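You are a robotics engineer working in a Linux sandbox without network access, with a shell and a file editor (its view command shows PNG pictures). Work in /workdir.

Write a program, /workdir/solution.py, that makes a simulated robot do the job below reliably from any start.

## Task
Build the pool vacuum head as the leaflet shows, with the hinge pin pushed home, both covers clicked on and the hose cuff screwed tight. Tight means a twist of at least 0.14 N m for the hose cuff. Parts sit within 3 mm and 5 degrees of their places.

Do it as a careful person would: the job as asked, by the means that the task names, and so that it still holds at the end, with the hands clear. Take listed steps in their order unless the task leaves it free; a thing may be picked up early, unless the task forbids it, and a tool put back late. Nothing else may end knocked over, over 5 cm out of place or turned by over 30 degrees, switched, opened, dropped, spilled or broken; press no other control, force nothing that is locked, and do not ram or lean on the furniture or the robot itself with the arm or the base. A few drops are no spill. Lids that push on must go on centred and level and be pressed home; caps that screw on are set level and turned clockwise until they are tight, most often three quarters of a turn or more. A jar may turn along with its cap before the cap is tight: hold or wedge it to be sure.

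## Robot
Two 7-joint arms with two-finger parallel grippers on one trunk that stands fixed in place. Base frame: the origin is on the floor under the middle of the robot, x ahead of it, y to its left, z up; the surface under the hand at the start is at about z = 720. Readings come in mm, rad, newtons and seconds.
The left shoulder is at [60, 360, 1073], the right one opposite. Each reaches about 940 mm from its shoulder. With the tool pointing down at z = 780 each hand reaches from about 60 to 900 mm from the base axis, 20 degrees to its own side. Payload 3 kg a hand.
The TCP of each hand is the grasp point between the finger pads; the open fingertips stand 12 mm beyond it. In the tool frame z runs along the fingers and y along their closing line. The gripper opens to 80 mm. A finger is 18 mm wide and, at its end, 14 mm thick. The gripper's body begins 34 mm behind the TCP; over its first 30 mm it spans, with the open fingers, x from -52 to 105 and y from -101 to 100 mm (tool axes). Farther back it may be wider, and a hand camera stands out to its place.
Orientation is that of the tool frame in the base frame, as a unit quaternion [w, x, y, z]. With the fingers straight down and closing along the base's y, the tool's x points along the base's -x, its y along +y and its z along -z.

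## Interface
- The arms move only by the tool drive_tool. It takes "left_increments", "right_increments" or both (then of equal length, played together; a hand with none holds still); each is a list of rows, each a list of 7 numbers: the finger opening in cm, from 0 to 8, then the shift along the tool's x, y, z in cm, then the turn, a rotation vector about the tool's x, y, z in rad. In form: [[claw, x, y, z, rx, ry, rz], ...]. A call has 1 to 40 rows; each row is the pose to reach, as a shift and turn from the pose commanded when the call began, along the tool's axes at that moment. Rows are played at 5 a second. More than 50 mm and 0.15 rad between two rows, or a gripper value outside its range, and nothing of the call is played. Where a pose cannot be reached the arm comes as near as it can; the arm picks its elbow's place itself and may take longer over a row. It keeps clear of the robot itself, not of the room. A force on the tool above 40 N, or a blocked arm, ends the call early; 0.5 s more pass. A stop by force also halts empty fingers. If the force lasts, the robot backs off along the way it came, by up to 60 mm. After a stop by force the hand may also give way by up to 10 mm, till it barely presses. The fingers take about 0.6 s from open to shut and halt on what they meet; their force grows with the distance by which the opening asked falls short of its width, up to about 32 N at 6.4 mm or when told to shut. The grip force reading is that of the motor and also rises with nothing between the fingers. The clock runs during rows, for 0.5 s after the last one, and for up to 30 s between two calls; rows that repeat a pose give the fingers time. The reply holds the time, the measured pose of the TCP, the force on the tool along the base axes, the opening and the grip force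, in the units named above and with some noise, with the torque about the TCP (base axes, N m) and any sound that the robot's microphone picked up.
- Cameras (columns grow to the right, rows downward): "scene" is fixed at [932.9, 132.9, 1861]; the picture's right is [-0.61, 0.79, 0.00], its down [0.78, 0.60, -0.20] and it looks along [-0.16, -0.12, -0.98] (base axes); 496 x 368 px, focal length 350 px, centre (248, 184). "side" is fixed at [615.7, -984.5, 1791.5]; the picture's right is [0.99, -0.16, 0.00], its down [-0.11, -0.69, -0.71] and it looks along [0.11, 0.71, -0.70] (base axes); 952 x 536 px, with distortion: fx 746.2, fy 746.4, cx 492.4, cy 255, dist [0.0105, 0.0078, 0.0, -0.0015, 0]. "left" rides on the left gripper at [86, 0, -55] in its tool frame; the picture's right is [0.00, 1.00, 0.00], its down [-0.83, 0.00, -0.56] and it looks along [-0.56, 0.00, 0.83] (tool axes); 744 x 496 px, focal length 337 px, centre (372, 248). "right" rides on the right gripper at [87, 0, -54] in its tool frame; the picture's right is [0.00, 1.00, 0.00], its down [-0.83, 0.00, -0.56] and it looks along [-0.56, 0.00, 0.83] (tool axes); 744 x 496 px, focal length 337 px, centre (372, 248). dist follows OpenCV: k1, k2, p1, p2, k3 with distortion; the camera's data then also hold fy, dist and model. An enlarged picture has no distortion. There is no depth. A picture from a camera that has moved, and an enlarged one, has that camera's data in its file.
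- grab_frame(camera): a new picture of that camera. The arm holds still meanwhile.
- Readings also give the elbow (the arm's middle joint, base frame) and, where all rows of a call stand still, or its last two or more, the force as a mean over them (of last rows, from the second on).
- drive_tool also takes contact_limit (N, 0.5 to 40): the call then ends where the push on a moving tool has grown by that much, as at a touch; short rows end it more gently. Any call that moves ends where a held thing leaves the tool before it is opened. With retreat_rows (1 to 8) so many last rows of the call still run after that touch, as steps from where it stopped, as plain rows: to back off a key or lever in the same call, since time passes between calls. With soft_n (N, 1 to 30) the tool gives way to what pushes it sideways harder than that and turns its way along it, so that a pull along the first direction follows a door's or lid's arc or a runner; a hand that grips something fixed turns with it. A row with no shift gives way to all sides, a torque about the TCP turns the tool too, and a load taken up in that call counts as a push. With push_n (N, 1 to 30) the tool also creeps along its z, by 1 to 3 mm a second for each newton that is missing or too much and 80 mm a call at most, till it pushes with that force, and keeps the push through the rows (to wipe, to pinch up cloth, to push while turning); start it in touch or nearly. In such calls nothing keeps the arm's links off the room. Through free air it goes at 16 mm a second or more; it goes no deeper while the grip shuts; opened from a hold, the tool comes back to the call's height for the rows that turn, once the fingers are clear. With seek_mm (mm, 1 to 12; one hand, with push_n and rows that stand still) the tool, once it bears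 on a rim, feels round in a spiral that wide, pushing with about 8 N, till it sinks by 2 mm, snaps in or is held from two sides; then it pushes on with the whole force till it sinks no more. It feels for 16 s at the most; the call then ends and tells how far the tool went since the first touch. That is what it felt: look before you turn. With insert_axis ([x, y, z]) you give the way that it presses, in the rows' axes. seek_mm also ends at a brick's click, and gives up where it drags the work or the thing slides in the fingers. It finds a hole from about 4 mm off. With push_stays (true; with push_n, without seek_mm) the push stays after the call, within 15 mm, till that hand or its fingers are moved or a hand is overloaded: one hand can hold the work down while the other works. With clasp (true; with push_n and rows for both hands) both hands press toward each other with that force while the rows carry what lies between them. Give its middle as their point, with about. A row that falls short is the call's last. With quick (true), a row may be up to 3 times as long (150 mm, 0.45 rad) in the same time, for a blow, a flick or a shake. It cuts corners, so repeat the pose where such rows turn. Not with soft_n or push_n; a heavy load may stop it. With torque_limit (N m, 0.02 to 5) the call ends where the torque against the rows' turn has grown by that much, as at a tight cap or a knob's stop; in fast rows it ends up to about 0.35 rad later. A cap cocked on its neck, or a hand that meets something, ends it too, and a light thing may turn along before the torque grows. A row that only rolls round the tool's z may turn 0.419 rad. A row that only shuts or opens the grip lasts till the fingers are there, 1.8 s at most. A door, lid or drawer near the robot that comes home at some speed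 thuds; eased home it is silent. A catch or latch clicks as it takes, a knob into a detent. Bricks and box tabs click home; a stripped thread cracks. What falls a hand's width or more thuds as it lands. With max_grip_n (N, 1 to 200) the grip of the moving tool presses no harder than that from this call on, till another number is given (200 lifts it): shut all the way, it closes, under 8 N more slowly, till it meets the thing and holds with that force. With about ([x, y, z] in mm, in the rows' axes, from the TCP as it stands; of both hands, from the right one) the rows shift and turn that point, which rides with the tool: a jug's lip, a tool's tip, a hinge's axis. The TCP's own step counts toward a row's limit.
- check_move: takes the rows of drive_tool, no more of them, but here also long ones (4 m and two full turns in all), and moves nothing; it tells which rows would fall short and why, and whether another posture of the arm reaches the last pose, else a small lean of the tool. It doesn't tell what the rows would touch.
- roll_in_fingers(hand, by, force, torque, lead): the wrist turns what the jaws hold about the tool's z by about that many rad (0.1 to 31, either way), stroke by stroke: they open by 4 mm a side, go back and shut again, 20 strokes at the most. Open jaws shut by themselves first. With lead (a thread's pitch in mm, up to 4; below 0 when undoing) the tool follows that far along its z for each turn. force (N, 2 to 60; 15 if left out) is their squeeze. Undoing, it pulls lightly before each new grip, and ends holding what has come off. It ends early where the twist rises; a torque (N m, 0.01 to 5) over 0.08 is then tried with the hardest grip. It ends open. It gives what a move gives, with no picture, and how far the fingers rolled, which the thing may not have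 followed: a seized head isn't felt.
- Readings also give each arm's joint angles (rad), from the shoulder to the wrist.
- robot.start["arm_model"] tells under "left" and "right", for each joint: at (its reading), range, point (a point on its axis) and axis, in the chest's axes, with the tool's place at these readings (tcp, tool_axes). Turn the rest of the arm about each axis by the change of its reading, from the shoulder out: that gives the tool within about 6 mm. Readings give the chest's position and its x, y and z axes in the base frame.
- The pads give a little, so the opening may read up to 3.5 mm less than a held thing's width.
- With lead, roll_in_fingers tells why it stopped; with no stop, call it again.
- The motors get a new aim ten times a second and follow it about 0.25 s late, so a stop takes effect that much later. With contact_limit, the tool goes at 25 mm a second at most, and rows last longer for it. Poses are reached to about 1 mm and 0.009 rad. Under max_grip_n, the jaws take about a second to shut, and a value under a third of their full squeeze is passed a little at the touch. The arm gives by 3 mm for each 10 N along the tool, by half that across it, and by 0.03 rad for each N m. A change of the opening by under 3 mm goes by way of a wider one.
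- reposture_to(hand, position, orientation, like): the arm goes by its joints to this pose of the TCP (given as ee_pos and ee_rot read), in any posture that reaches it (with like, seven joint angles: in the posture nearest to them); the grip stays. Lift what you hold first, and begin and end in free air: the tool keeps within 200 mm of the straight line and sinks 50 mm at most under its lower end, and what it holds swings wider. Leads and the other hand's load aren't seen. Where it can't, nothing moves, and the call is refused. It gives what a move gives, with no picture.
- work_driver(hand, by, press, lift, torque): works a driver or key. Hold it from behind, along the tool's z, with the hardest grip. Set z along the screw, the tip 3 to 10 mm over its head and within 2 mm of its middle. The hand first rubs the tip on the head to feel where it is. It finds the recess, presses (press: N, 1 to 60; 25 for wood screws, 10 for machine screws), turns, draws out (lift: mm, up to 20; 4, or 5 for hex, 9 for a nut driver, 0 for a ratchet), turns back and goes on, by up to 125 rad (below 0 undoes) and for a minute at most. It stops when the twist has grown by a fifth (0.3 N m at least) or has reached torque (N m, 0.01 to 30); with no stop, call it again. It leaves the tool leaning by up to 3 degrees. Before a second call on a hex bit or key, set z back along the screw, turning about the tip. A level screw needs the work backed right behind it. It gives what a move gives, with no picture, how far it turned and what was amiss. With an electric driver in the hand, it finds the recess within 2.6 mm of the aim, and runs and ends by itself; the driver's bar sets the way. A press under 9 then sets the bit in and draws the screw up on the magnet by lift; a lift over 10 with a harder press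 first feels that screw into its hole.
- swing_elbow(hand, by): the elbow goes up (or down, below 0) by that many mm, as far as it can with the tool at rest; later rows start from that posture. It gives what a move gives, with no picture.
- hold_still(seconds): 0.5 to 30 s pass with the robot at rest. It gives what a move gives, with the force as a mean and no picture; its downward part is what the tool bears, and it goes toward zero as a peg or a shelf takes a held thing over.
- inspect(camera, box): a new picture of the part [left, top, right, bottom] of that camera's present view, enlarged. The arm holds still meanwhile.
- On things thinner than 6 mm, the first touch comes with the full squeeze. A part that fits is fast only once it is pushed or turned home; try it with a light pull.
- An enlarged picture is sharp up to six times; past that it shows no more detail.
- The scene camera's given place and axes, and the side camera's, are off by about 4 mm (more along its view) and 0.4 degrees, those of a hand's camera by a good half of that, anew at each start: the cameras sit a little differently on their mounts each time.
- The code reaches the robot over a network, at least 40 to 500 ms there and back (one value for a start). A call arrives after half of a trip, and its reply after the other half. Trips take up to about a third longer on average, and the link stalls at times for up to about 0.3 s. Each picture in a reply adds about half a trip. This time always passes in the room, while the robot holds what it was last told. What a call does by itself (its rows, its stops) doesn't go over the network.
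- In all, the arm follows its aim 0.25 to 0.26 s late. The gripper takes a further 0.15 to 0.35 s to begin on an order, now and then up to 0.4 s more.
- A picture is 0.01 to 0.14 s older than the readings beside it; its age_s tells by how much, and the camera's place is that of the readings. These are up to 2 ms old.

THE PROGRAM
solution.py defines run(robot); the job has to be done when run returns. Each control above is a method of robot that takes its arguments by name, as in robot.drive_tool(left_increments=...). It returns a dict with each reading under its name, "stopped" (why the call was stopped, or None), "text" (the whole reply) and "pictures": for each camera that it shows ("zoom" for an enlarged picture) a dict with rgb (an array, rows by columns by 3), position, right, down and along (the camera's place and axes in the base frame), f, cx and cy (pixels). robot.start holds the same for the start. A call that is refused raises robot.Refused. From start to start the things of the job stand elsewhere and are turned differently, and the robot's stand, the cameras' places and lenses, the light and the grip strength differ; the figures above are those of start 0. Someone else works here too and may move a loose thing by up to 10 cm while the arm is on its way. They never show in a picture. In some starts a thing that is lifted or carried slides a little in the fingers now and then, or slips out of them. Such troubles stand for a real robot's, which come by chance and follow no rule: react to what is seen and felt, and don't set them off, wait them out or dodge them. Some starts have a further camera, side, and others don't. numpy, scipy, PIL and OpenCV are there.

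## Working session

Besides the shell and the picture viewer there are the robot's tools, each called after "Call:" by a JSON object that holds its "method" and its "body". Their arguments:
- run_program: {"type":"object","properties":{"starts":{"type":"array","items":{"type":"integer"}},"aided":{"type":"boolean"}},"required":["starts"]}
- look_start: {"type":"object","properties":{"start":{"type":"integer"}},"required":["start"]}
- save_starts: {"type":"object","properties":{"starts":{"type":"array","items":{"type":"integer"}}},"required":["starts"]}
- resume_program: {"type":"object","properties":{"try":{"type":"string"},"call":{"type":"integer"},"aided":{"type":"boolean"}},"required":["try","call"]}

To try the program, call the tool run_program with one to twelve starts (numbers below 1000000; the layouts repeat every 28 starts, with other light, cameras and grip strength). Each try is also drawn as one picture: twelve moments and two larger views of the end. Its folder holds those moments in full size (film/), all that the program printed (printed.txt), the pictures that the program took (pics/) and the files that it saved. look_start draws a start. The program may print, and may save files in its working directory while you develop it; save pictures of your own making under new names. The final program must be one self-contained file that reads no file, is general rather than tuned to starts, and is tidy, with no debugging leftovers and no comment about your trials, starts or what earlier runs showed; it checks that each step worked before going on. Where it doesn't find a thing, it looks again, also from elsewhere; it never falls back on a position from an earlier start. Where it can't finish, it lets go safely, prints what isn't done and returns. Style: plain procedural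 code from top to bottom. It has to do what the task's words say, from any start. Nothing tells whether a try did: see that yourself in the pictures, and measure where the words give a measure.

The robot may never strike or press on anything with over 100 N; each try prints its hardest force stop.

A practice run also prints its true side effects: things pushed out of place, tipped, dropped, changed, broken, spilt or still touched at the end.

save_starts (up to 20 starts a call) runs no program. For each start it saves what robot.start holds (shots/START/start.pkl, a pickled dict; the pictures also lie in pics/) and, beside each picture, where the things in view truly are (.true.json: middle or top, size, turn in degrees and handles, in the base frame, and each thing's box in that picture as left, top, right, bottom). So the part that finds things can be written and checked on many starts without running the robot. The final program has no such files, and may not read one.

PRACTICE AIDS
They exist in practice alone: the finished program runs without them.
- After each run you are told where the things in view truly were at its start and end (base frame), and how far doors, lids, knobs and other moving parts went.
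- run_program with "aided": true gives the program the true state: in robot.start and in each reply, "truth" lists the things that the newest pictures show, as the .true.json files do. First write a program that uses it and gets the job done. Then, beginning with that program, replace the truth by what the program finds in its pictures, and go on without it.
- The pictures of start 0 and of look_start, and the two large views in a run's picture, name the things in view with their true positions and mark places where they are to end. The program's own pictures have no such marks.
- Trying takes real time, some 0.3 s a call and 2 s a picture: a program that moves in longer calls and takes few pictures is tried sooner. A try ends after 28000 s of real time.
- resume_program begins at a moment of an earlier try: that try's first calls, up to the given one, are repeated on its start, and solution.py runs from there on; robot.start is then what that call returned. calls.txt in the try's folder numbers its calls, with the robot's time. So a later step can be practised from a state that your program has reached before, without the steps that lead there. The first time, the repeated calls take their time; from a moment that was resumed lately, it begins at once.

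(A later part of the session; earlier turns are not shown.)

Call:
{"method": "run_program", "body": {"starts": [0], "aided": true}}

```text
start 0: the program ran to its end; ended at 1 s after 3 calls; force stops 0; side effects: none; picture: runs/042_start0/film.png
truly, at the start (base frame, mm): vacuum head plate middle [746.0, 52.0, 749.0], turned -75.0 degrees; pole handle middle [704.0, -162.0, 733.0], turned -80.0 degrees; hinge pin middle [592.0, -199.0, 730.0], turned -103.0 degrees; vacuum head wheel middle [831.0, -213.0, 748.0], turned -77.0 degrees; ballast weight middle [641.0, 452.0, 728.0], turned -118.0 degrees; vacuum head wheel middle [844.0, -271.0, 748.0], turned -77.0 degrees; ballast weight middle [674.0, 377.0, 728.0], turned -92.0 degrees; vacuum head wheel middle [855.0, -330.0, 748.0], turned -77.0 degrees; ballast weight middle [618.0, 330.0, 728.0], turned -69.0 degrees; vacuum head wheel middle [871.0, -388.0, 748.0], turned -77.0 degrees; ballast weight middle [641.0, 261.0, 728.0], turned -62.0 degrees; wheel cover middle [883.0, 405.0, 730.0], turned -93.0 degrees; wheel cover middle [815.0, 290.0, 730.0], turned -90.0 degrees; hose cuff middle [699.0, -285.0, 748.0], turned -81.0 degrees; wheel rest middle [850.0, -301.0, 725.0], turned -77.0 degrees
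truly, at the end (base frame, mm): vacuum head plate middle [746.0, 52.0, 749.0], turned -75.0 degrees; pole handle middle [704.0, -162.0, 733.0], turned -80.0 degrees; hinge pin middle [592.0, -199.0, 730.0], turned -103.0 degrees; vacuum head wheel middle [831.0, -213.0, 748.0], turned -77.0 degrees; ballast weight middle [641.0, 452.0, 728.0], turned -118.0 degrees; vacuum head wheel middle [844.0, -271.0, 748.0], turned -77.0 degrees; ballast weight middle [674.0, 377.0, 728.0], turned -92.0 degrees; vacuum head wheel middle [855.0, -330.0, 748.0], turned -77.0 degrees; ballast weight middle [618.0, 330.0, 728.0], turned -69.0 degrees; vacuum head wheel middle [871.0, -388.0, 748.0], turned -77.0 degrees; ballast weight middle [641.0, 261.0, 728.0], turned -62.0 degrees; wheel cover middle [883.0, 405.0, 730.0], turned -93.0 degrees; wheel cover middle [815.0, 290.0, 730.0], turned -90.0 degrees; hose cuff middle [699.0, -285.0, 748.0], turned -81.0 degrees; wheel rest middle [850.0, -301.0, 725.0], turned -77.0 degrees
, 'f': 336.9, 'cx': 372.0, 'cy': 248.0, 'age_s': 0.019}
{'stopped': None, 'taken': '', 'truth': [{'name': 'vacuum head plate', 'centre': [746.0, 52.0, 749.0], 'size': [300.0, 180.0, 58.0], 'yaw': -75.0, 'tilt': 0, 'foot_top_z': [720.0, 778.0]}, {'name': 'pole handle', 'centre': [704.0, -162.0, 733.0], 'size': [27.0, 139.0, 27.0], 'yaw': -80.0, 'tilt': 0, 'foot_top_z': [720.0, 747.0]}, {'name': 'hinge pin', 'centre': [592.0, -199.0, 730.0], 'size': [59.0, 20.0, 21.0], 'yaw': -103.0, 'tilt': 18, 'foot_top_z': [717.0, 743.0]}, {'name': 'vacuum head wheel', 'centre': [831.0, -213.0, 748.0], 'size': [38.0, 44.0, 44.0], 'yaw': -77.0, 'tilt': 3, 'foot_top_z': [725.0, 771.0]}, {'name': 'ballast weight', 'centre': [641.0, 452.0, 728.0], 'size': [20.0, 56.0, 16.0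], 'yaw': -118.0, 'tilt': 0, 'foot_top_z': [720.0, 736.0]}, {'name': 'vacuum head wheel', 'centre': [844.0, -271.0, 748.0], 'size': [38.0, 44.0, 44.0], 'yaw': -77.0, 'tilt': 3, 'foot_top_z': [725.0, 771.0]}, {'name': 'ballast weight', 'centre': [674.0, 377.0, 728.0], 'size': [20.0, 56.0, 16.0], 'yaw': -92.0, 'tilt': 0, 'foot_top_z': [720.0, 736.0]}, {'name': 'vacuum head wheel', 'centre': [855.0, -330.0, 748.0], 'size': [38.0, 44.0, 44.0], 'yaw': -77.0, 'tilt': 3, 'foot_top_z': [725.0, 771.0]}, {'name': 'ballast weight', 'centre': [618.0, 330.0, 728.0], 'size': [20.0, 56.0, 16.0], 'yaw': -69.0, 'tilt': 0, 'foot_top_z': [720.0, 736.0]}, {'name': 'vacuum head wheel', 'centre': [871.0, -388.0, 748.0], 'size': [38.0, 44.0, 44.0], 'yaw': -77.0, 'tilt': 3, 'foot_top_z': [725.0, 771.0]}, {'name': 'ballast weight', 'centre': [641.0, 261.0, 728.0], 'size': [20.0, 56.0, 16.0], 'yaw': -62.0, 'tilt': 0, 'foot_top_z': [720.0, 736.0]}, {'name': 'wheel cover', 'centre': [883.0, 405.0, 730.0], 'size': [92.0, 172.0, 21.0], 'yaw': -93.0, 'tilt': 0, 'foot_top_z': [720.0, 741.0]}, {'name': 'wheel cover', 'centre': [815.0, 290.0, 730.0], 'size': [92.0, 172.0, 21.0], 'yaw': -90.0, 'tilt': 0, 'foot_top_z': [720.0, 741.0]}, {'name': 'hose cuff', 'centre': [699.0, -285.0, 748.0], 'size': [46.0, 46.0, 56.0], 'yaw': -81.0, 'tilt': 0, 'foot_top_z': [720.0, 776.0]}, {'name': 'wheel rest', 'centre': [850.0, -301.0, 725.0], 'size': [240.0, 52.0, 10.0], 'yaw': -77.0, 'tilt': 0, 'foot_top_z': [720.0, 730.0]}]} {'position': array([ 427.2,  267. , 1027. ]), 'right': array([-5.0e-04,  1.0e+00, -1.9e-03]), 'down': array([0.8269, 0.0014, 0.5624]), 'along': array([ 0.5624, -0.0012, -0.8269]), 'f': 336.9, 'cx': 372.0, 'cy': 248.0, 'age_s': 0.045}
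```

```bash
cd /workdir && cp dev/solution_039.py solution.py; sed "s/'truth': \[.*\]}/'truth': ...}/" runs/042_start0/printed.txt | cut -c1-500
```

```text
{'stopped': None, 'taken': '', 'truth': ...} {'position': array([ 427.2,  267. , 1027. ]), 'right': array([-6.0e-04,  1.0e+00, -1.9e-03]), 'down': array([0.827 , 0.0016, 0.5623]), 'along': array([ 0.5623, -0.0012, -0.827 ]), 'f': 336.9, 'cx': 372.0, 'cy': 248.0, 'age_s': 0.022}
{'stopped': None, 'taken': '', 'truth': ...} {'position': array([ 427.2,  267. , 1027. ]), 'right': array([-6.0e-04,  1.0e+00, -1.9e-03]), 'down': array([0.827 , 0.0016, 0.5623]), 'along': array([ 0.5623, -0.0012, -0.827 ]), 'f': 336.9, 'cx': 372.0, 'cy': 248.0, 'age_s': 0.019}
{'stopped': None, 'taken': '', 'truth': ...} {'position': array([ 427.2,  267. , 1027. ]), 'right': array([-5.0e-04,  1.0e+00, -1.9e-03]), 'down': array([0.8269, 0.0014, 0.5624]), 'along': array([ 0.5624, -0.0012, -0.8269]), 'f': 336.9, 'cx': 372.0, 'cy': 248.0, 'age_s': 0.045}
```

```bash
cd /workdir && wc -l src/*.py && cmp solution.py dev/solution_039.py && echo same && cat src/b_see.py
```

```text
  334 src/a_shapes.py
  344 src/b_see.py
  142 src/c_move.py
  297 src/d_find.py
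  153 src/e_plan.py
  397 src/f_do.py
 1667 total
same


# ---------------------------------------------------------------- Seeing

CONTRAST = np.array([[0.3, 0.5, 0.2], [0.8, 0, -0.8], [-0.5, 1, -0.5]], np.float32)
TONE = np.array([[1, 0, -1], [-0.5, 1, -0.5], [1 / 3, 1 / 3, 1 / 3]], np.float32)   # warm, green, bright
GREY = ('handle', 'wheel', 'weight', 'cuff')
WORK_AREA = rectangle(545, 1010, -520, 560, 0)
BEVEL = 0.6   # the parts' edges are rounded, so that even close by they show no more exactly than this


def headroom(points, table):
    """How far points are above the table, and above the leaflet and stock that stand behind the parts."""
    x, y, z = np.moveaxis(points, -1, 0)
    return z - table - 1.4 * np.maximum(x - np.where(abs(y - 50) < 290, 940, 1000), 0)


def tool_pose(reading, hand):
    return frame(reading[hand + '_ee_pos'], Rotation.from_quat(np.roll(reading[hand + '_ee_rot'], -1)).as_matrix())


def listed_camera(shot):
    return frame(shot['position'], Rotation.from_matrix(np.c_[shot['right'], shot['down'], shot['along']]).as_matrix())


def take_picture(job, hand):
    """A new picture: where it was taken from, and which pixels have which part's colour."""
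    shot = job['robot'].grab_frame(camera=hand)['pictures'][hand]
    rgb, tool = shot['rgb'].astype(np.float32), listed_camera(shot) @ inverse(job['listed mount'][hand])
    job['tool'][hand] = tool
    picture = {'hand': hand, 'tool': tool, 'camera': tool @ job['mount'][hand], 'f': shot['f'],
               'centre': np.array([shot['cx'], shot['cy']]) - 0.5, 'size': np.array(rgb.shape[1::-1]),
               'gripper': hand_shape(round(job['reading'][hand + '_finger_gap']) + 3),
               'colour': cv2.GaussianBlur(rgb @ CONTRAST.T, (0, 0), 0.7)}
    tone = np.log(cv2.GaussianBlur(rgb, (0, 0), 0.8) + 4) @ TONE.T
    pixels = np.stack(np.meshgrid(*map(np.arange, picture['size'])), -1)
    ground = on_level(picture, pixels, job['table'])
    picture['area'] = ((ground > WORK_AREA[0]) & (ground < WORK_AREA[2]))[..., :2].all(-1)
    picture['area'] &= cv2.dilate(outline(picture, picture['gripper'], tool, 4), np.ones((7, 7))) == 0
    picture['open area'] = picture['area'] & (headroom(ground, job['table']) > -10)
    if hand not in job['wood']:
        job['wood'][hand] = np.median(tone[picture['area']], axis=0)
    warm, green, bright = np.moveaxis(tone - job['wood'][hand], -1, 0)
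    wood = picture['area'] & (abs(warm) < 0.1) & (abs(green) < 0.1)
    bright = bright - (np.median(bright[wood]) if wood.mean() > 0.03 else 0)
    blue, yellow, red = warm < -0.95, (warm > 0.2) & (green > 0.14), (warm > -0.1) & (green < -0.17)
    plain = ~(blue | yellow | red)
    grey = plain & ((warm < -0.15) | (warm < -0.05) & (bright < -0.6))
    picture['sure'] = {'plate': blue, 'cover': yellow, 'pin': red, 'cuff': grey, 'wheel': grey,
                       'weight': grey & (bright < 0.35), 'handle': grey & (bright > -0.4)}
    picture['maybe'] = {**dict.fromkeys(GREY, plain), 'plate': warm < -0.7, 'cover': yellow, 'pin': red}
    return picture


def project(picture, points):
    seen = (points - picture['camera'][:3, 3]) @ picture['camera'][:3, :3]
    return seen[..., :2] / np.maximum(seen[..., 2:], 1.0) * picture['f'] + picture['centre']


def on_level(picture, pixels, height):
    """Where the rays through these pixels meet a level plane."""
    slopes = (pixels - picture['centre']) / picture['f']
    rays = slopes @ picture['camera'][:3, :2].T + picture['camera'][:3, 2]
    eye = picture['camera'][:3, 3]
    return eye + rays * (height - eye[2]) / np.minimum(rays[..., 2:], -1e-3)


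def outline(picture, shape, pose, pieces=None):
    image = np.zeros(picture['size'][::-1], np.uint8)
    for corners in shape['hulls'][:pieces]:
        pixels = (project(picture, carry(pose, corners)) * 8).round().astype(np.int32)
        cv2.fillConvexPoly(image, cv2.convexHull(pixels), 1, shift=3)
    return image


def hidden(shape, pose, eye, points, margin, pieces=None):
    """Which points a shape, grown by the margin, hides from the eye."""
    back = inverse(pose)
    eye = carry(back, eye)
    rays = carry(back, points) - eye
    near = np.linalg.norm(np.cross(unit(rays), shape['middle'] - eye), axis=1) < shape['radius'] + 2
    behind = np.zeros(len(points), bool)
    for planes in shape['planes'][:pieces] if near.any() else ():
        rate = planes[:, :3] @ rays[near].T
        cut = (margin - planes[:, :3] @ eye - planes[:, 3])[:, None] / np.where(rate == 0, 1e-12, rate)
        way_in, way_out = np.where(rate < 0, cut, 0).max(0), np.where(rate >= 0, cut, 1).min(0)
        behind[near] |= np.maximum(way_in, 0) < np.minimum(way_out, 1)
    return behind


def in_sight(picture, points, others):
    """Which points lie in the picture with neither the gripper nor another thing before them."""
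    pixels, eye = project(picture, points), picture['camera'][:3, 3]
    keep = ((pixels > 4) & (pixels < picture['size'] - 5)).all(1)
    keep[keep] = ~hidden(picture['gripper'], picture['tool'], eye, points[keep], 1.0, 4)
    for kind, pose in others:
        keep[keep] = ~hidden(SHAPES[kind], pose, eye, points[keep], 0.5)
    return keep


def visible_edges(picture, kind, pose, others):
    """Points and tangents, in the part's frame, of the creases and outlines that the picture should show."""
    shape, eye = SHAPES[kind], carry(inverse(pose), picture['camera'][:3, 3])
    edges = {'spacing': shape['spacing'], 'points': [], 'tangents': []}
    for a, b, r0, r1 in shape['cones']:
        axis = unit(b - a)
        along = (eye - a) @ axis
        across = eye - a - along * axis
        cosine = (r0 + (r1 - r0) * along / np.linalg.norm(b - a)) / (np.linalg.norm(across) + 1e-9)
        for sign in (-1, 1) if abs(cosine) < 0.98 else ():
            out = cosine * unit(across) + sign * np.sqrt(1 - cosine ** 2) * np.cross(axis, unit(across))
            add_line(edges, a + r0 * out, b + r1 * out)
    points, tangents = (np.vstack([shape[key], *edges[key]]) for key in ('points', 'tangents'))
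    keep = abs(np.sum(unit(points - eye) * tangents, 1)) < 0.95
    keep[keep] = in_sight(picture, carry(pose, points[keep]), others)
    keep[keep] = ~hidden(shape, np.eye(4), eye, points[keep], -0.12)
    return points[keep], tangents[keep]


def edge_motion(picture, pose, centre, points, tangents):
    """The edge points' pixels and normals, and how far each moves along its normal as the part or the camera moves.

    The part moves along and about the axes of the centre frame; the camera along and about its own.
    """
    places, camera = carry(pose, points), picture['camera']
    pixels = project(picture, places)
    normals = unit(project(picture, carry(pose, points + 0.1 * tangents)) - pixels)[:, ::-1] * (1, -1)
    pull = np.stack([np.sum((project(picture, places + 0.01 * axis) - pixels) * normals, 1) * 100 for axis in LEVEL], 1)
    rates = [np.c_[pull @ about[:3, :3], np.radians(np.cross(places - about[:3, 3], pull)) @ about[:3, :3]]
             for about in (centre, camera)]
    return pixels, normals, rates[0], -rates[1]


def edge_strength(picture, kind, pixels, normals, offsets):
    """The contrast at these offsets along each normal, where the part's colour is close by."""
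    pitch = offsets[1] - offsets[0]
    spots = (pixels[:, None] + offsets[:, None] * normals[:, None]).astype(np.float32)
    along = (normals[:, None, ::-1] * (1, -1)).astype(np.float32)
    profile = sum(cv2.remap(picture['colour'], spots + slide * along, None, cv2.INTER_LINEAR,
                            borderMode=cv2.BORDER_REPLICATE) for slide in range(-2, 3)) / 5
    rise = gaussian_filter1d(profile, 0.6 / pitch + 0.2, axis=1, order=1, mode='nearest') / pitch
    allowed = cv2.dilate(picture['maybe'][kind].astype(np.uint8), np.ones((5, 5)))
    return np.linalg.norm(rise, axis=2) / (profile[..., 0] + 30) * cv2.remap(allowed, spots, None, cv2.INTER_NEAREST)


def crests(strength):
    """How clear an edge each local maximum of the contrast is, from 0 to 1."""
    top = (strength >= np.roll(strength, 1, 1)) & (strength > np.roll(strength, -1, 1))
    top[:, [0, -1]] = False
    return top * np.clip((strength - 0.01) / (strength + 0.03), 0, 1)


def nearest_edges(picture, kind, pixels, normals, reach):
    """For each model point: how far off along its normal the likeliest edge is, and how clear that is."""
    offsets = np.arange(-reach - 2, reach + 2.1, 0.5)
    strength = edge_strength(picture, kind, pixels, normals, offsets)
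    clear = crests(strength)
    best = (clear * np.exp(-(offsets / reach) ** 2)).argmax(1).clip(1, len(offsets) - 2)
    rows = np.arange(len(best))
    left, top, right = (strength[rows, best + k] for k in (-1, 0, 1))
    fine = np.clip((right - left) / np.maximum(2 * top - left - right, 1e-9), -1, 1) / 4
    return offsets[best] + fine, clear[rows, best]


def centre_frame(kind, pose, axes):
    return frame(carry(pose, SHAPES[kind]['middle']), axes)


def untwisted(kind, pose, like):
    """A round part's pose, turned about its own axis so that it is nearest to another."""
    if kind not in AXES:
        return pose
    old, new = like[:3, :3] @ AXES[kind], pose[:3, :3] @ AXES[kind]
    angle = np.degrees(np.arctan2(np.linalg.norm(np.cross(old, new)), old @ new))
    return frame(pose[:3, 3], turn(unit(np.cross(old, new)), angle) @ like[:3, :3])


def slide_to_edges(pictures, kind, pose, spread, others, axes):
    """Tries many poses within the spread, from coarse to fine, and keeps the one with the most edges under it."""
    chance = np.random.default_rng(0)
    for scale in (1, 0.4, 0.15):
        steps = np.vstack([np.zeros(6), chance.normal(size=(2000, 6))])
        merit = -0.004 * scale * np.sum(steps ** 2, 1)
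        steps = steps * spread * scale
        centre = centre_frame(kind, pose, axes)
        for picture in pictures:
            points, tangents = visible_edges(picture, kind, pose, others)
            if len(points) > 10:
                some = chance.permutation(len(points))[:400]
                pixels, normals, rates, _ = edge_motion(picture, pose, centre, points[some], tangents[some])
                moves = steps @ rates.T
                reach = int(np.clip(3 * moves.std(), 4, 60))
                clear = crests(edge_strength(picture, kind, pixels, normals, np.arange(-reach, reach + 1.0)))
                blur = max(0.8, reach / 16)
                clear = np.minimum(gaussian_filter1d(clear, blur, axis=1) * 2.5 * blur, 1)
                merit += clear[np.arange(len(some)), (moves.round().astype(int) + reach).clip(0, 2 * reach)].mean(1)
        pose = nudged(centre, steps[merit.argmax()]) @ inverse(centre) @ pose
    return pose


def fit_edges(pictures, kind, pose, spread, others, axes=LEVEL, mount_spread=(1e-4,) * 6):
    """Fits a part's pose, and if asked the camera's mount, to the pictures' edges. Also gives the share that match.

    The spread tells how far off the pose may be, along and about the given axes.
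    """
    first = pose
    pose = slide_to_edges(pictures, kind, pose, np.array(spread), others, axes)
    stiffness = 1 / np.r_[spread, mount_spread] ** 2
    for reach in (4, 3, 2, 2):
        centre = centre_frame(kind, pose, axes)
        moved = np.r_[offset(centre_frame(kind, first, axes), pose @ inverse(first) @ centre_frame(kind, first, axes)),
                      np.zeros(6)]
        rows = [np.zeros((0, 14))]
        for picture in pictures:
            points, tangents = visible_edges(picture, kind, pose, others)
            if len(points):
                pixels, normals, *rates = edge_motion(picture, pose, centre, points, tangents)
                grain = max(1, BEVEL * picture['f'] / np.linalg.norm(centre[:3, 3] - picture['camera'][:3, 3]))
                gaps, clear = nearest_edges(picture, kind, pixels, normals, round(reach * grain))
                rows.append(np.c_[np.column_stack([*rates, gaps]) / grain, clear])
        rows = np.vstack(rows)
        if len(rows) < 20:
            return first, 0.0
        rates, gaps, clear, step = rows[:, :12], rows[:, 12], rows[:, 13], np.zeros(12)
        for _ in range(6):
            trust = 0.3 * clear / (1 + (4 * (gaps - rates @ step) / reach) ** 2)
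            step = np.linalg.solve((rates.T * trust) @ rates + np.diag(stiffness),
                                   (rates.T * trust) @ gaps - stiffness * moved)
        pose = nudged(centre, step[:6]) @ inverse(centre) @ pose
        for picture in pictures:
            picture['camera'] = nudged(picture['camera'], step[6:])
    return untwisted(kind, pose, first), np.mean((abs(gaps - rates @ step) < 1.0) & (clear > 0.15))


def colour_share(picture, kind, pose, others):
    """The share of the part's visible surface that may have its colour in the picture."""
    points = carry(pose, SHAPES[kind]['skin'][:300])
    pixels = project(picture, points[in_sight(picture, points, others)]).round().astype(int)
    return picture['maybe'][kind][pixels[:, 1], pixels[:, 0]].mean() if len(pixels) > 10 else 0.0


def resting(kind, rotation, spot, floor):
    """The part's pose when it lies on a floor, turned like this, with its middle over the spot."""
    shape = SHAPES[kind]
    lowest = 0 if kind == 'plate' else (shape['corners'] @ rotation[2]).min()
    return frame([*(spot[:2] - rotation[:2] @ shape['middle']), floor - lowest], rotation)


def guess_poses(picture, kind, mask, floor):
    """Slides the outline of the part, lying level, over the patches of a mask. Gives (match, pose) where it fits."""
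    shape, guesses = SHAPES[kind], []
    lying = [resting(kind, turn(Z, yaw), np.zeros(2), floor) for yaw in range(0, PERIODS[kind], 10)]
    middles = [carry(pose, shape['middle']) for pose in lying]
    mask = cv2.morphologyEx(mask.astype(np.uint8), cv2.MORPH_OPEN, np.ones((3, 3)))
    _, labels, boxes, seeds = cv2.connectedComponentsWithStats(cv2.dilate(mask, np.ones((5, 5))))
    for label, ((x, y, wide, high, area), seed) in list(enumerate(zip(boxes, seeds)))[1:]:
        matches, pad = [], picture['size'].max()
        patch = np.pad((mask * (labels == label)).astype(np.float32), pad)
        for pose, middle in zip(lying, middles):
            drawn = outline(picture, shape, frame(on_level(picture, seed, middle[2]) - middle) @ pose)
            if not 0 < 0.4 * drawn.sum() < area:
                break
            rim = max(2, round(np.sqrt(drawn.sum()) / 8))
            grown = cv2.dilate(drawn, np.ones((2 * rim + 1,) * 2))
            left, top, w, h = cv2.boundingRect(grown)
            inside, around = (image[top:top + h, left:left + w].astype(np.float32) for image in (drawn, grown - drawn))
            left, top = pad + x + left - round(seed[0]), pad + y + top - round(seed[1])
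            matches.append(cv2.matchTemplate(patch[top:top + high + h - 1, left:left + wide + w - 1],
                                             inside / inside.sum() - around / max(around.sum(), 1), cv2.TM_CCORR))
        matches = np.array(matches)
        for _ in range(6 if len(matches) else 0):
            k, row, column = np.unravel_index(matches.argmax(), matches.shape)
            if matches[k, row, column] < 0.45:
                break
            spot = on_level(picture, np.array([x + column, y + row]), middles[k][2])
            guesses.append((matches[k, row, column], frame(spot - middles[k]) @ lying[k]))
            size = int(0.6 * shape['radius'] * picture['f'] / np.linalg.norm(spot - picture['camera'][:3, 3]))
            alike = [apart(lying[k], pose)[1] < 50 for pose in lying[:len(matches)]]
            matches[alike, max(0, row - size):row + size, max(0, column - size):column + size] = 0
    return guesses


def support(pictures, votes, points):
    """How well each set of points agrees with the pictures' votes, from -1 to 1."""
    total = 0
    for picture, vote in zip(pictures, votes):
        pixels = project(picture, points).round().astype(int)
        inside = pixels.clip(0, picture['size'] - 1)
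        total = total + np.mean(vote[inside[..., 1], inside[..., 0]] * (pixels == inside).all(-1), -1)
    return total / len(pictures)


def likely_spots(pictures, votes, table, spacing):
    """The points over the table, and within reach, at which the pictures' votes meet. The likeliest comes first."""
    near, far = WORK_AREA[0] + 20, WORK_AREA[2] - 20
    grid = np.mgrid[near[0]:far[0]:6, near[1]:far[1]:6, table + 8:table + 80:8].reshape(3, -1).T
    reach = np.hypot(grid[:, 0] - SHOULDER[0], abs(grid[:, 1]) - SHOULDER[1])
    grid, spots = grid[(headroom(grid, table) > 0) & (reach < 875)], []
    scores = support(pictures, [cv2.GaussianBlur(vote, (0, 0), 7) for vote in votes], grid[:, None])
    scores -= (grid[:, 2] - table) / 500
    while len(spots) < 5 and scores.max() > 0.05:
        spots.append(grid[scores.argmax()])
        scores[np.linalg.norm(grid - spots[-1], axis=1) < spacing] = -1
    return spots


def twin_angles(kind, rotations, like):
    """The angle from each rotation to the nearest one in which the part looks as it does in another."""
    traces = np.einsum('...ij,kij->...k', rotations, like @ TWINS[kind][:, :3, :3])
    return np.degrees(np.arccos(np.clip((traces.max(-1) - 1) / 2, -1, 1)))


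def hub_contrast(picture, middles, rotations):
    """For wheels in many poses: how much paler the hub is than the tyre, on the side that faces the camera."""
    axles, out = rotations[:, :, 1], spokes(Y, 12) @ rotations.transpose(0, 2, 1)
    faces = middles + 10 * axles * np.sign(np.sum((picture['camera'][:3, 3] - middles) * axles, 1, keepdims=True))
    hub, tyre = (support([picture], [picture['colour'][..., 0]], faces[:, None] + radius * out) for radius in (13, 19))
    return (hub - tyre) / (hub + tyre + 20)


def tumbled_poses(pictures, votes, kind, spot, table):
    """Lets many random poses near a spot climb toward the pictures' votes. Gives the best that differ."""
    shape, chance, count = SHAPES[kind], np.random.default_rng(0), 300
    points = shape['skin'][:80] - shape['middle']
    middles, rotations = spot + chance.normal(size=(count, 3)) * 10, Rotation.random(count, chance).as_matrix()
    merits = np.full(count, -9.0)
    for size in np.geomspace(1, 0.08, 120):
        new_middles = middles + chance.normal(size=(count, 3)) * size * shape['radius'] / 4
        new_rotations = turn(chance.normal(size=(count, 3)), size * 20) @ rotations
        placed = points @ new_rotations.transpose(0, 2, 1) + new_middles[:, None]
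        lowest = new_middles[:, 2] + (new_rotations[:, 2] @ (shape['corners'] - shape['middle']).T).min(1)
        merit = support(pictures, votes, placed) - np.maximum(table - lowest, 0) / 20
        if kind == 'cover':   # it falls flat, and would look much the same upside down
            merit -= new_rotations[:, 2, 2] < 0.3
        if kind == 'wheel':   # its outline is much the same from all sides
            merit += 2 * np.mean([hub_contrast(picture, new_middles, new_rotations) for picture in pictures], 0)
        better = merit > merits
        middles[better], rotations[better], merits[better] = new_middles[better], new_rotations[better], merit[better]
    poses, best = [], merits.max()
    while len(poses) < 8 and merits.max() > max(0.1, best - 0.25):
        k = merits.argmax()
        poses.append(frame(middles[k] - rotations[k] @ shape['middle'], rotations[k]))
        merits[twin_angles(kind, rotations, rotations[k]) < 20] = -9
    return poses
```

```bash
cd /workdir && grep -n "listed mount\|listed_camera" -r src dev/*.py dev/*.sh | grep -v solution_ ; cat src/c_move.py
```

```text
src/b_see.py:22:def listed_camera(shot):
src/b_see.py:29:    rgb, tool = shot['rgb'].astype(np.float32), listed_camera(shot) @ inverse(job['listed mount'][hand])
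src/f_do.py:352:    mounts = {hand: inverse(tools[hand]) @ listed_camera(start['pictures'][hand]) for hand in SIDE}
src/f_do.py:354:            'tool': tools, 'aim': dict(tools), 'gap': dict.fromkeys(SIDE, 80), 'listed mount': mounts,
dev/wrap.py:80:_trace('calibrate', lambda job, hand: hand, lambda r: (r, round(_S['fit'][1], 2), _S['job']['table'], [offset(_S['job']['listed mount'][h], _S['job']['mount'][h]).round(2).tolist() for h in SIDE]))


# ---------------------------------------------------------------- Moving

ROW_UNITS = np.array([0.1, 0.1, 0.1, *np.radians([1, 1, 1])])
CLEAR_HEIGHT = 75
GIVE = 0.3   # mm by which the arm yields to a newton along the tool


def from_shoulder(job, hand, points):
    return points - job['chest'] - SHOULDER * (1, SIDE[hand], 1)


def wrist_roll(job, hand, poses):
    """The tool's heading, and how far that is from the middle of the wrist's range."""
    way = from_shoulder(job, hand, poses[..., :3, 3])
    heading = np.degrees(np.arctan2(-poses[..., 1, 0] - poses[..., 0, 1], poses[..., 1, 1] - poses[..., 0, 0]))
    middle = np.degrees(np.arctan2(way[..., 1], way[..., 0])) - 45 * SIDE[hand]
    roll = (heading - middle + 180) % 360 - 180
    return middle + roll, roll


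def strain(job, hand, poses):
    """How awkward each tool pose is for the arm; infinite where it is out of reach."""
    way = from_shoulder(job, hand, poses[..., :3, 3] - 207 * poses[..., :3, 2])
    outward = np.sum(unit(way[..., :2]) * poses[..., :2, 2], -1)
    along = np.sum(way * poses[..., :3, 2], -1)
    stretch = np.hypot(along, np.sqrt(np.maximum(np.sum(way ** 2, -1) - along ** 2, 0)) - 88)
    lean = np.degrees(np.arccos(np.clip(-poses[..., 2, 2], -1, 1)))
    roll = abs(wrist_roll(job, hand, poses)[1])
    cost = (lean / 20) ** 2 + (roll / 90) ** 2 + (np.maximum(stretch - 680, 0) / 15) ** 2
    return np.where((stretch > 708) | (lean > 55) | (outward > 0.68) | (roll > 150), np.inf, cost)


def glide(job, hand, start, end, step=40):
    """The poses on a straight way from start to end, turning the way round that the wrist can."""
    ends = []
    for pose in (start, end):
        heading = wrist_roll(job, hand, pose)[0]
        lean = Rotation.from_matrix(pose[:3, :3] @ DOWN @ turn(Z, -heading)).as_rotvec(degrees=True)
        ends.append(np.r_[pose[:3, 3], lean, heading])
    change = ends[1] - ends[0]
    count = int(max(np.linalg.norm(change[:3]) / step, (np.linalg.norm(change[3:6]) + abs(change[6])) / 7)) + 1
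    return [frame(at[:3], turn(at[3:6]) @ turn(Z, at[6]) @ DOWN) for at in np.linspace(*ends, count + 1)[1:]]


def rows_for(job, hand, poses):
    rows = [[job['gap'][hand] / 10, *(offset(job['aim'][hand], pose) * ROW_UNITS)] for pose in poses]
    return {hand + '_increments': np.round(rows, 5).tolist()}


def drive(job, hand, poses, **options):
    """Plays the poses, and keeps track of the pose that the arm aims at. Tells whether it got to the end."""
    for first in range(0, len(poses), 24):
        some = glide(job, hand, job['aim'][hand], poses[first], 48) + poses[first + 1:first + 24]
        job['reading'] = job['robot'].drive_tool(**rows_for(job, hand, some), **options)
        job['tool'][hand] = tool_pose(job['reading'], hand)
        missed = offset(some[-1], job['tool'][hand])
        settled = first + 24 >= len(poses)
        stopped = job['reading']['stopped'] or 'out of reach' in job['reading']['text']
        trust = 1 if stopped or 'push_n' in options or np.linalg.norm(missed[:3]) > 2.5 and settled else 0.5
        job['aim'][hand] = nudged(some[-1], trust * missed)
        if 'push_n' in options:
            job['aim'][hand] = raised(job['aim'][hand], -GIVE * job['reading'][hand + '_force'][2])
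        if stopped:
            return False
    return True


def move(job, hand, goal, step=40, **options):
    return drive(job, hand, glide(job, hand, job['aim'][hand], goal, step) + [goal] * 2, **options)


def lifted_clear(job, hand, pose):
    """The pose, raised till the hand and what it holds are above everything on the table."""
    held = [carry(thing['place'], SHAPES[thing['kind']]['corners']) for thing in things_on(job, hand)]
    points, table = carry(pose, np.vstack([hand_shape(80)['corners'], *held])), job['table']
    return raised(pose, max(0, table + CLEAR_HEIGHT - points[:, 2].min(), 5 - headroom(points, table).min()))


def way_over(job, hand, stops):
    """The poses that lead up from the first stop, over everything on the table, and down to the last."""
    line = stops[:1] + [pose for a, b in zip(stops, stops[1:]) for pose in glide(job, hand, a, b, 35)]
    corners = [stops[0], *(lifted_clear(job, hand, pose) for pose in line), stops[-1]]
    return [pose for a, b in zip(corners, corners[1:]) if apart(a, b).max() > 0.01
            for pose in glide(job, hand, a, b, 45)]


def travel(job, hand, *stops):
    return drive(job, hand, way_over(job, hand, [job['aim'][hand], *stops]) + [stops[-1]] * 2)


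def park(job, hand):
    """Takes the hand to its own side: back beside the trunk, or over the table if it holds something."""
    rest = frame((620 if things_on(job, hand) else 450, 420 * SIDE[hand], job['table'] + 280), DOWN)
    if apart(job['aim'][hand], rest).max() > 20:
        travel(job, hand, rest)


def unwind(job, hand):
    """Returns an arm whose elbow has drifted aside to the posture that it started in, where the robot allows."""
    robot = job['robot']
    if abs(job['reading'][hand + '_joint angles'][2]) > 0.7 and not things_on(job, hand):
        park(job, hand)
        with suppress(robot.Refused):
            job['reading'] = robot.reposture_to(hand=hand, position=list(job['reading'][hand + '_ee_pos']),
                                                orientation=list(job['reading'][hand + '_ee_rot']),
                                                like=job['posture'][hand])
            job['aim'][hand] = job['tool'][hand] = tool_pose(job['reading'], hand)


def make_room(job, hand):
    """Gets one arm ready for work, and the other out of its way."""
    park(job, 'left' if hand == 'right' else 'right')
    unwind(job, hand)


def set_fingers(job, hand, gap):
    """Opens or shuts the fingers, and gives the gap that they come to."""
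    job['gap'][hand] = min(gap, 80)
    drive(job, hand, [job['aim'][hand]] * 4)
    return job['reading'][hand + '_finger_gap']


def view_of(job, hand, target, distance, heading=0, pitch=0):
    """The tool pose from which the camera sees the target, a little above the picture's middle."""
    rotation, mount = turn(Z, heading) @ turn(Y, -pitch) @ DOWN, job['mount'][hand]
    return frame(target - rotation @ carry(mount, distance * unit(np.array([0, -0.15, 1]))), rotation)


def look_round(job, target, distance):
    """Close pictures of a spot from up to three sides, by the hand on its side."""
    hand, pictures = 'left' if target[1] > 0 else 'right', []
    make_room(job, hand)
    for heading in (-70, 0, 70):
        views = [lifted_clear(job, hand, view_of(job, hand, target, distance + extra, heading - 30 * SIDE[hand], pitch))
                 for pitch, extra in ((0, 0), (20, 70))]
        views = [view for view in views if strain(job, hand, view) < np.inf]
        if views:
            travel(job, hand, views[0])
            pictures.append(take_picture(job, hand))
    return pictures
```

```bash
cd /workdir && cat src/d_find.py
```

```text
# ---------------------------------------------------------------- Keeping track of the parts
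# A thing has a kind, is on the table, on the plate or in a hand, and has its place in the frame of that.

COUNTS = {'plate': 1, **{kind: len(seats) for kind, seats in SEATS.items()}}
MATCH = 0.45
# How far off a part may be from where it is thought to be: shifts along, and turns about, three axes.
STEADY = [(2, 2, 0.3, 0.1, 0.1, 1), (6, 6, 0.5, 0.3, 0.3, 3)]
LYING = [(4, 4, 0.15, 0.2, 0.2, 5), (12, 12, 0.4, 0.6, 0.6, 15)]
ASKEW = [(4, 4, 2, 2, 2, 5), (10, 10, 6, 8, 8, 15)]
HELD = [(0.5, 0.8, 0.5, 0.5, 0.5, 0.7), (0.5, 0.8, 5, 0.5, 0.7, 0.7), (3, 0.8, 4, 1.5, 6, 1.5), (8, 1, 10, 4, 18, 4)]
SET_DOWN = {'handle': (2, 1, 1, 3, 2, 2), 'pin': (0.5, 3, 0.5, 0.5, 0.5, 0.5), 'wheel': (2, 1, 3, 3, 3, 3),
            'weight': (1.5, 1.5, 3, 6, 6, 3), 'cover': (1, 1, 3, 2, 2, 1), 'cuff': (1, 1, 2, 3, 3, 3)}
# Rounds of views that cover the table, as (hand, x, y, heading); later rounds look from elsewhere.
SURVEYS = [[('left', 640, 260, 0), ('right', 640, -260, 0)],
           [('left', 700, 380, -20), ('left', 600, 90, 0), ('right', 700, -360, 20), ('right', 600, -90, 0)],
           [('left', 660, 200, 70), ('left', 700, 250, -80), ('right', 660, -200, -70), ('right', 700, -250, 80)]]


class Unfinished(Exception):
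    """The job cannot go on."""


def base_of(job, on):
    if on in SIDE:
        return job['tool'][on]
    return pose_of(job, job['plate']) if on == 'plate' else np.eye(4)


def pose_of(job, thing):
    return base_of(job, thing['on']) @ thing['place']


def middle_of(job, thing):
    return carry(pose_of(job, thing), SHAPES[thing['kind']]['middle'])


def height_of(job, kind, pose):
    """How far a part's lowest point is above the table."""
    return carry(pose, SHAPES[kind]['corners'])[:, 2].min() - job['table']


def attach(job, thing, on, pose):
    thing.update(on=on, place=inverse(base_of(job, on)) @ pose)


def things_on(job, on):
    return [thing for thing in job['things'] if thing['on'] == on]


def one_of(job, kind):
    return next(thing for thing in job['things'] if thing['kind'] == kind)


def others_than(job, thing):
    return [(other['kind'], pose_of(job, other)) for other in job['things'] if other is not thing]


def forget(job, thing):
    job['things'] = [other for other in job['things'] if other is not thing]


def lacking(job):
    have = [thing['kind'] for thing in job['things']]
    return [kind for kind, count in COUNTS.items() if have.count(kind) < count]


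def over_plate(job, point):
    return (abs(carry(inverse(pose_of(job, job['plate'])), point)[:2]) < (100, 160)).all()


def measure(job, pictures, thing, spreads, axes=LEVEL):
    """Corrects a thing's place by the pictures, and tells whether it is there.

    The spreads grow wider. A wider one has to match clearly better; the widest is tried only if no other matches.
    """
    kind, start, others, needed = thing['kind'], pose_of(job, thing), others_than(job, thing), MATCH
    for spread in spreads:
        if needed == MATCH or needed < 0.9 and spread is not spreads[-1]:
            pose, share = fit_edges(pictures, kind, start, spread, others, axes)
            if share > needed and any(colour_share(picture, kind, pose, others) > 0.55 for picture in pictures):
                attach(job, thing, thing['on'], pose)
                needed = share + 0.1
    return needed > MATCH


def creeps(thing):
    """Whether it is a wheel that lies on the table on the end of its axle, where it seldom stays still."""
    return thing['kind'] == 'wheel' and thing['on'] == 'table' and abs(thing['place'][2, 1]) > 0.5


def catch_up(job, pictures, wheel):
    """Looks for a creeping wheel round about where it was."""
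    fits = [fit_edges(pictures, 'wheel', frame(shift) @ wheel['place'], ASKEW[1], others_than(job, wheel))
            for shift in (0 * X, *25 * spokes(Z, 8))]
    pose, share = max(fits, key=lambda fit: fit[1])
    if share > 0.55:
        wheel['place'] = pose
    return share > 0.55


def measure_resting(job, pictures, thing):
    kind = thing['kind']
    if thing['on'] == 'table' and kind == 'wheel':
        return (not creeps(thing) or catch_up(job, pictures, thing)) and measure(job, pictures, thing, ASKEW)
    if thing['on'] == 'table':
        return measure(job, pictures, thing, LYING)
    spreads = np.outer((0.25, 1, 3), SET_DOWN[kind])[len(pictures) > 1:].tolist()
    return measure(job, pictures, thing, spreads, pose_of(job, job['plate'])[:3, :3])


def measure_held(job, picture, plan):
    """Measures a part in the fingers. One picture tells little of its distance, so that counts only after a slip."""
    thing = plan['thing']
    thing['place'] = plan['gripped']
    if not measure(job, [picture], thing, HELD, picture['tool'][:3, :3]):
        return False
    middle, was = (carry(place, SHAPES[thing['kind']]['middle']) for place in (thing['place'], plan['gripped']))
    ray = unit(middle - job['mount'][picture['hand']][:3, 3])
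    along = (middle - was) @ ray
    if np.linalg.norm(middle - was - along * ray) < 1.5:
        thing['place'] = frame(-0.85 * along * ray) @ thing['place']
    else:
        plan['gripped'] = thing['place']
    return True


def known_outlines(job, picture, kinds=SEATS):
    """The pixels that the known parts of these kinds account for."""
    known = np.zeros(picture['size'][::-1], np.uint8)
    for kind, pose in others_than(job, None):
        if kind in kinds:
            known |= outline(picture, SHAPES[kind], pose)
    return known > 0


def find_plate(job, pictures):
    """Looks for the plate, with whatever sits on it."""
    plate, found = job['plate'], []
    kinds = {'plate'} | {thing['kind'] for thing in things_on(job, 'plate')}
    for picture in pictures:
        mask = np.any([picture['sure'][kind] for kind in kinds], axis=0) & picture['area']
        for match, pose in guess_poses(picture, 'plate', mask, job['table']):
            plate['place'] = pose
            pose, share = fit_edges([picture], 'plate', pose, LYING[0], others_than(job, plate))
            found.append((match + share, pose))
    score, pose = max(found, key=lambda sighting: sighting[0], default=(0, plate['place']))
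    plate['place'] = pose
    if score > 1.25:
        job['things'].append(plate)


def find_level(job, pictures):
    """Looks for the lacking parts where they lie level on the table. Gives those that it finds."""
    found, added = [], []
    for picture, kind in product(pictures, lacking(job)):
        mask = picture['sure'][kind] & picture['area'] & ~known_outlines(job, picture)
        floor, spread = (job['table'] + 5, ASKEW[0]) if kind == 'wheel' else (job['table'], LYING[0])
        for match, pose in guess_poses(picture, kind, mask, floor):
            pose, share = fit_edges([picture], kind, pose, spread, others_than(job, None))
            found.append((match + share, {'kind': kind, 'on': 'table', 'place': pose}, picture))
    for score, thing, picture in sorted(found, key=lambda sighting: -sighting[0]):
        drawn = outline(picture, SHAPES[thing['kind']], thing['place']) > 0
        if score > 1.25 and thing['kind'] in lacking(job) and known_outlines(job, picture)[drawn].mean() < 0.45:
            job['things'].append(thing)
            added.append(thing)
    return added


def votes_for(job, pictures, kind):
    """For each pixel: 1 if it has the part's colour, -1 if it has not, and 0 if a known part may be the reason."""
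    votes = []
    for picture in pictures:
        known, alike = (cv2.dilate(known_outlines(job, picture, kinds).astype(np.uint8), np.ones((5, 5))) > 0
                        for kinds in (SEATS, GREY if kind in GREY else [kind]))
        votes.append(np.float32(np.where(picture['sure'][kind], 1.0 * ~alike, -1.0 * ~known) * picture['open area']))
    return votes


def fit_tumbled(job, pictures, kind, pose):
    """Fits a rough pose to the pictures. A wheel may creep on between them; then only the last one counts."""
    others = others_than(job, None)
    for spread in ((4, 4, 4, 8, 8, 8), (2, 2, 2, 4, 4, 4)):
        pose, share = fit_edges(pictures, kind, pose, spread, others)
    height = height_of(job, kind, pose)
    if kind == 'wheel' and share < 0.7 and -10 < height < 6:
        last, last_share = fit_edges(pictures[-1:], kind, raised(pose, -height), (5, 5, 0.5, 5, 5, 8), others)
        if last_share > 0.72:
            return last, 0.7
    return pose, share


def find_tumbled(job, kind, spot, guesses=()):
    """Looks closely at a spot for a part that lies any way up, or on other things."""
    pictures, found = look_round(job, spot, 150 + 1.5 * SHAPES[kind]['radius']), []
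    votes = votes_for(job, pictures, kind)
    for guess in [*guesses, *tumbled_poses(pictures, votes, kind, spot, job['table'])] if pictures else ():
        pose, share = fit_tumbled(job, pictures, kind, guess)
        middle = carry(pose, SHAPES[kind]['middle'])
        on = 'plate' if over_plate(job, middle) else 'table'
        if -3 < height_of(job, kind, pose) < 70 and headroom(middle, job['table']) > 0:
            found.append((share, support(pictures, votes, carry(pose, SHAPES[kind]['skin'][:300])), on, pose))
    share, backing, *place = max(found, key=lambda sighting: sighting[0] + sighting[1] / 2, default=(0, 0))
    if share > 0.5 and backing > max(0.15, 1 - share):
        job['things'].append({'kind': kind})
        attach(job, job['things'][-1], *place)


def find_again(job, thing):
    forget(job, thing)
    find_tumbled(job, thing['kind'], middle_of(job, thing), [pose_of(job, thing)])


def covered(job, thing):
    """Whether a part's middle lies under a cover."""
    middles = [carry(inverse(pose), middle_of(job, thing)) for kind, pose in others_than(job, thing) if kind == 'cover']
    return any(abs(x) < 100 and abs(y) < 60 and z < 0 for x, y, z in middles)


def inspect(job):
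    """Measures the plate and the parts on it from several sides, and forgets what is not there."""
    pictures = look_round(job, middle_of(job, job['plate']), 250)
    if not measure(job, pictures, job['plate'], STEADY):
        forget(job, job['plate'])
        return
    for thing in things_on(job, 'plate'):
        if not (covered(job, thing) or measure_resting(job, pictures, thing)):
            forget(job, thing)


def take_round(job, views):
    pictures = []
    for hand, x, y, heading in views:
        if abs(y) < 230 or abs(job['aim']['left' if hand == 'right' else 'right'][1, 3]) < 230:
            make_room(job, hand)
        travel(job, hand, frame((x, y, job['table'] + 290), turn(Z, heading) @ DOWN))
        pictures.append(take_picture(job, hand))
    return pictures


def survey(job):
    """Checks that the plate and all parts are where they were, and searches for those that are not.

    Till the work has begun, all parts lie level.
    """
    pictures = []
    for views in SURVEYS:
        fresh = take_round(job, views)
        for thing in () if pictures else things_on(job, 'table'):
            if not any(measure(job, [picture], thing, LYING[:1]) for picture in fresh):
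                forget(job, thing)
        pictures += fresh
        if 'plate' in lacking(job):
            find_plate(job, fresh)
        if 'plate' in lacking(job):
            continue
        for thing in find_level(job, fresh):
            if job['begun']:
                find_again(job, thing)
        for kind in lacking(job) if job['begun'] or views is not SURVEYS[0] else ():
            votes = votes_for(job, pictures, kind)
            for spot in likely_spots(pictures, votes, job['table'], SHAPES[kind]['radius'] + 20):
                if kind in lacking(job):
                    find_tumbled(job, kind, spot)
        if not lacking(job):
            break
    if 'plate' not in lacking(job) and things_on(job, 'plate'):
        inspect(job)


def find_all(job):
    for _ in range(3):
        if lacking(job):
            survey(job)
    if lacking(job):
        raise Unfinished('cannot find the ' + ' and the '.join(lacking(job)))


def calibrate(job, hand):
    """Measures how the camera really sits on the hand, and the table's height, from views round the plate."""
    plate, pictures = job['plate'], []
    make_room(job, hand)
    target = carry(plate['place'], (0, 40 * SIDE[hand], 20))
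    for heading, pitch, distance in ((0, 0, 260), (0, 25, 240), (70, 0, 220), (0, -20, 200), (-70, 0, 220)):
        travel(job, hand, view_of(job, hand, target, distance, heading - 30 * SIDE[hand], pitch))
        pictures.append(take_picture(job, hand))
    for spread in ((3, 3, 3, 0.1, 0.1, 1), (1, 1, 3, 0.1, 0.1, 0.3)):
        pose, share = fit_edges(pictures, 'plate', plate['place'], spread, others_than(job, plate),
                                mount_spread=(2, 2, 3, 0.3, 0.3, 0.3))
    if share < 0.5:
        return False
    for thing in job['things']:
        thing['place'] = raised(thing['place'], pose[2, 3] - job['table'])
    plate['place'], job['table'] = pose, pose[2, 3]
    job['mount'][hand] = inverse(pictures[0]['tool']) @ pictures[0]['camera']
    return True
```

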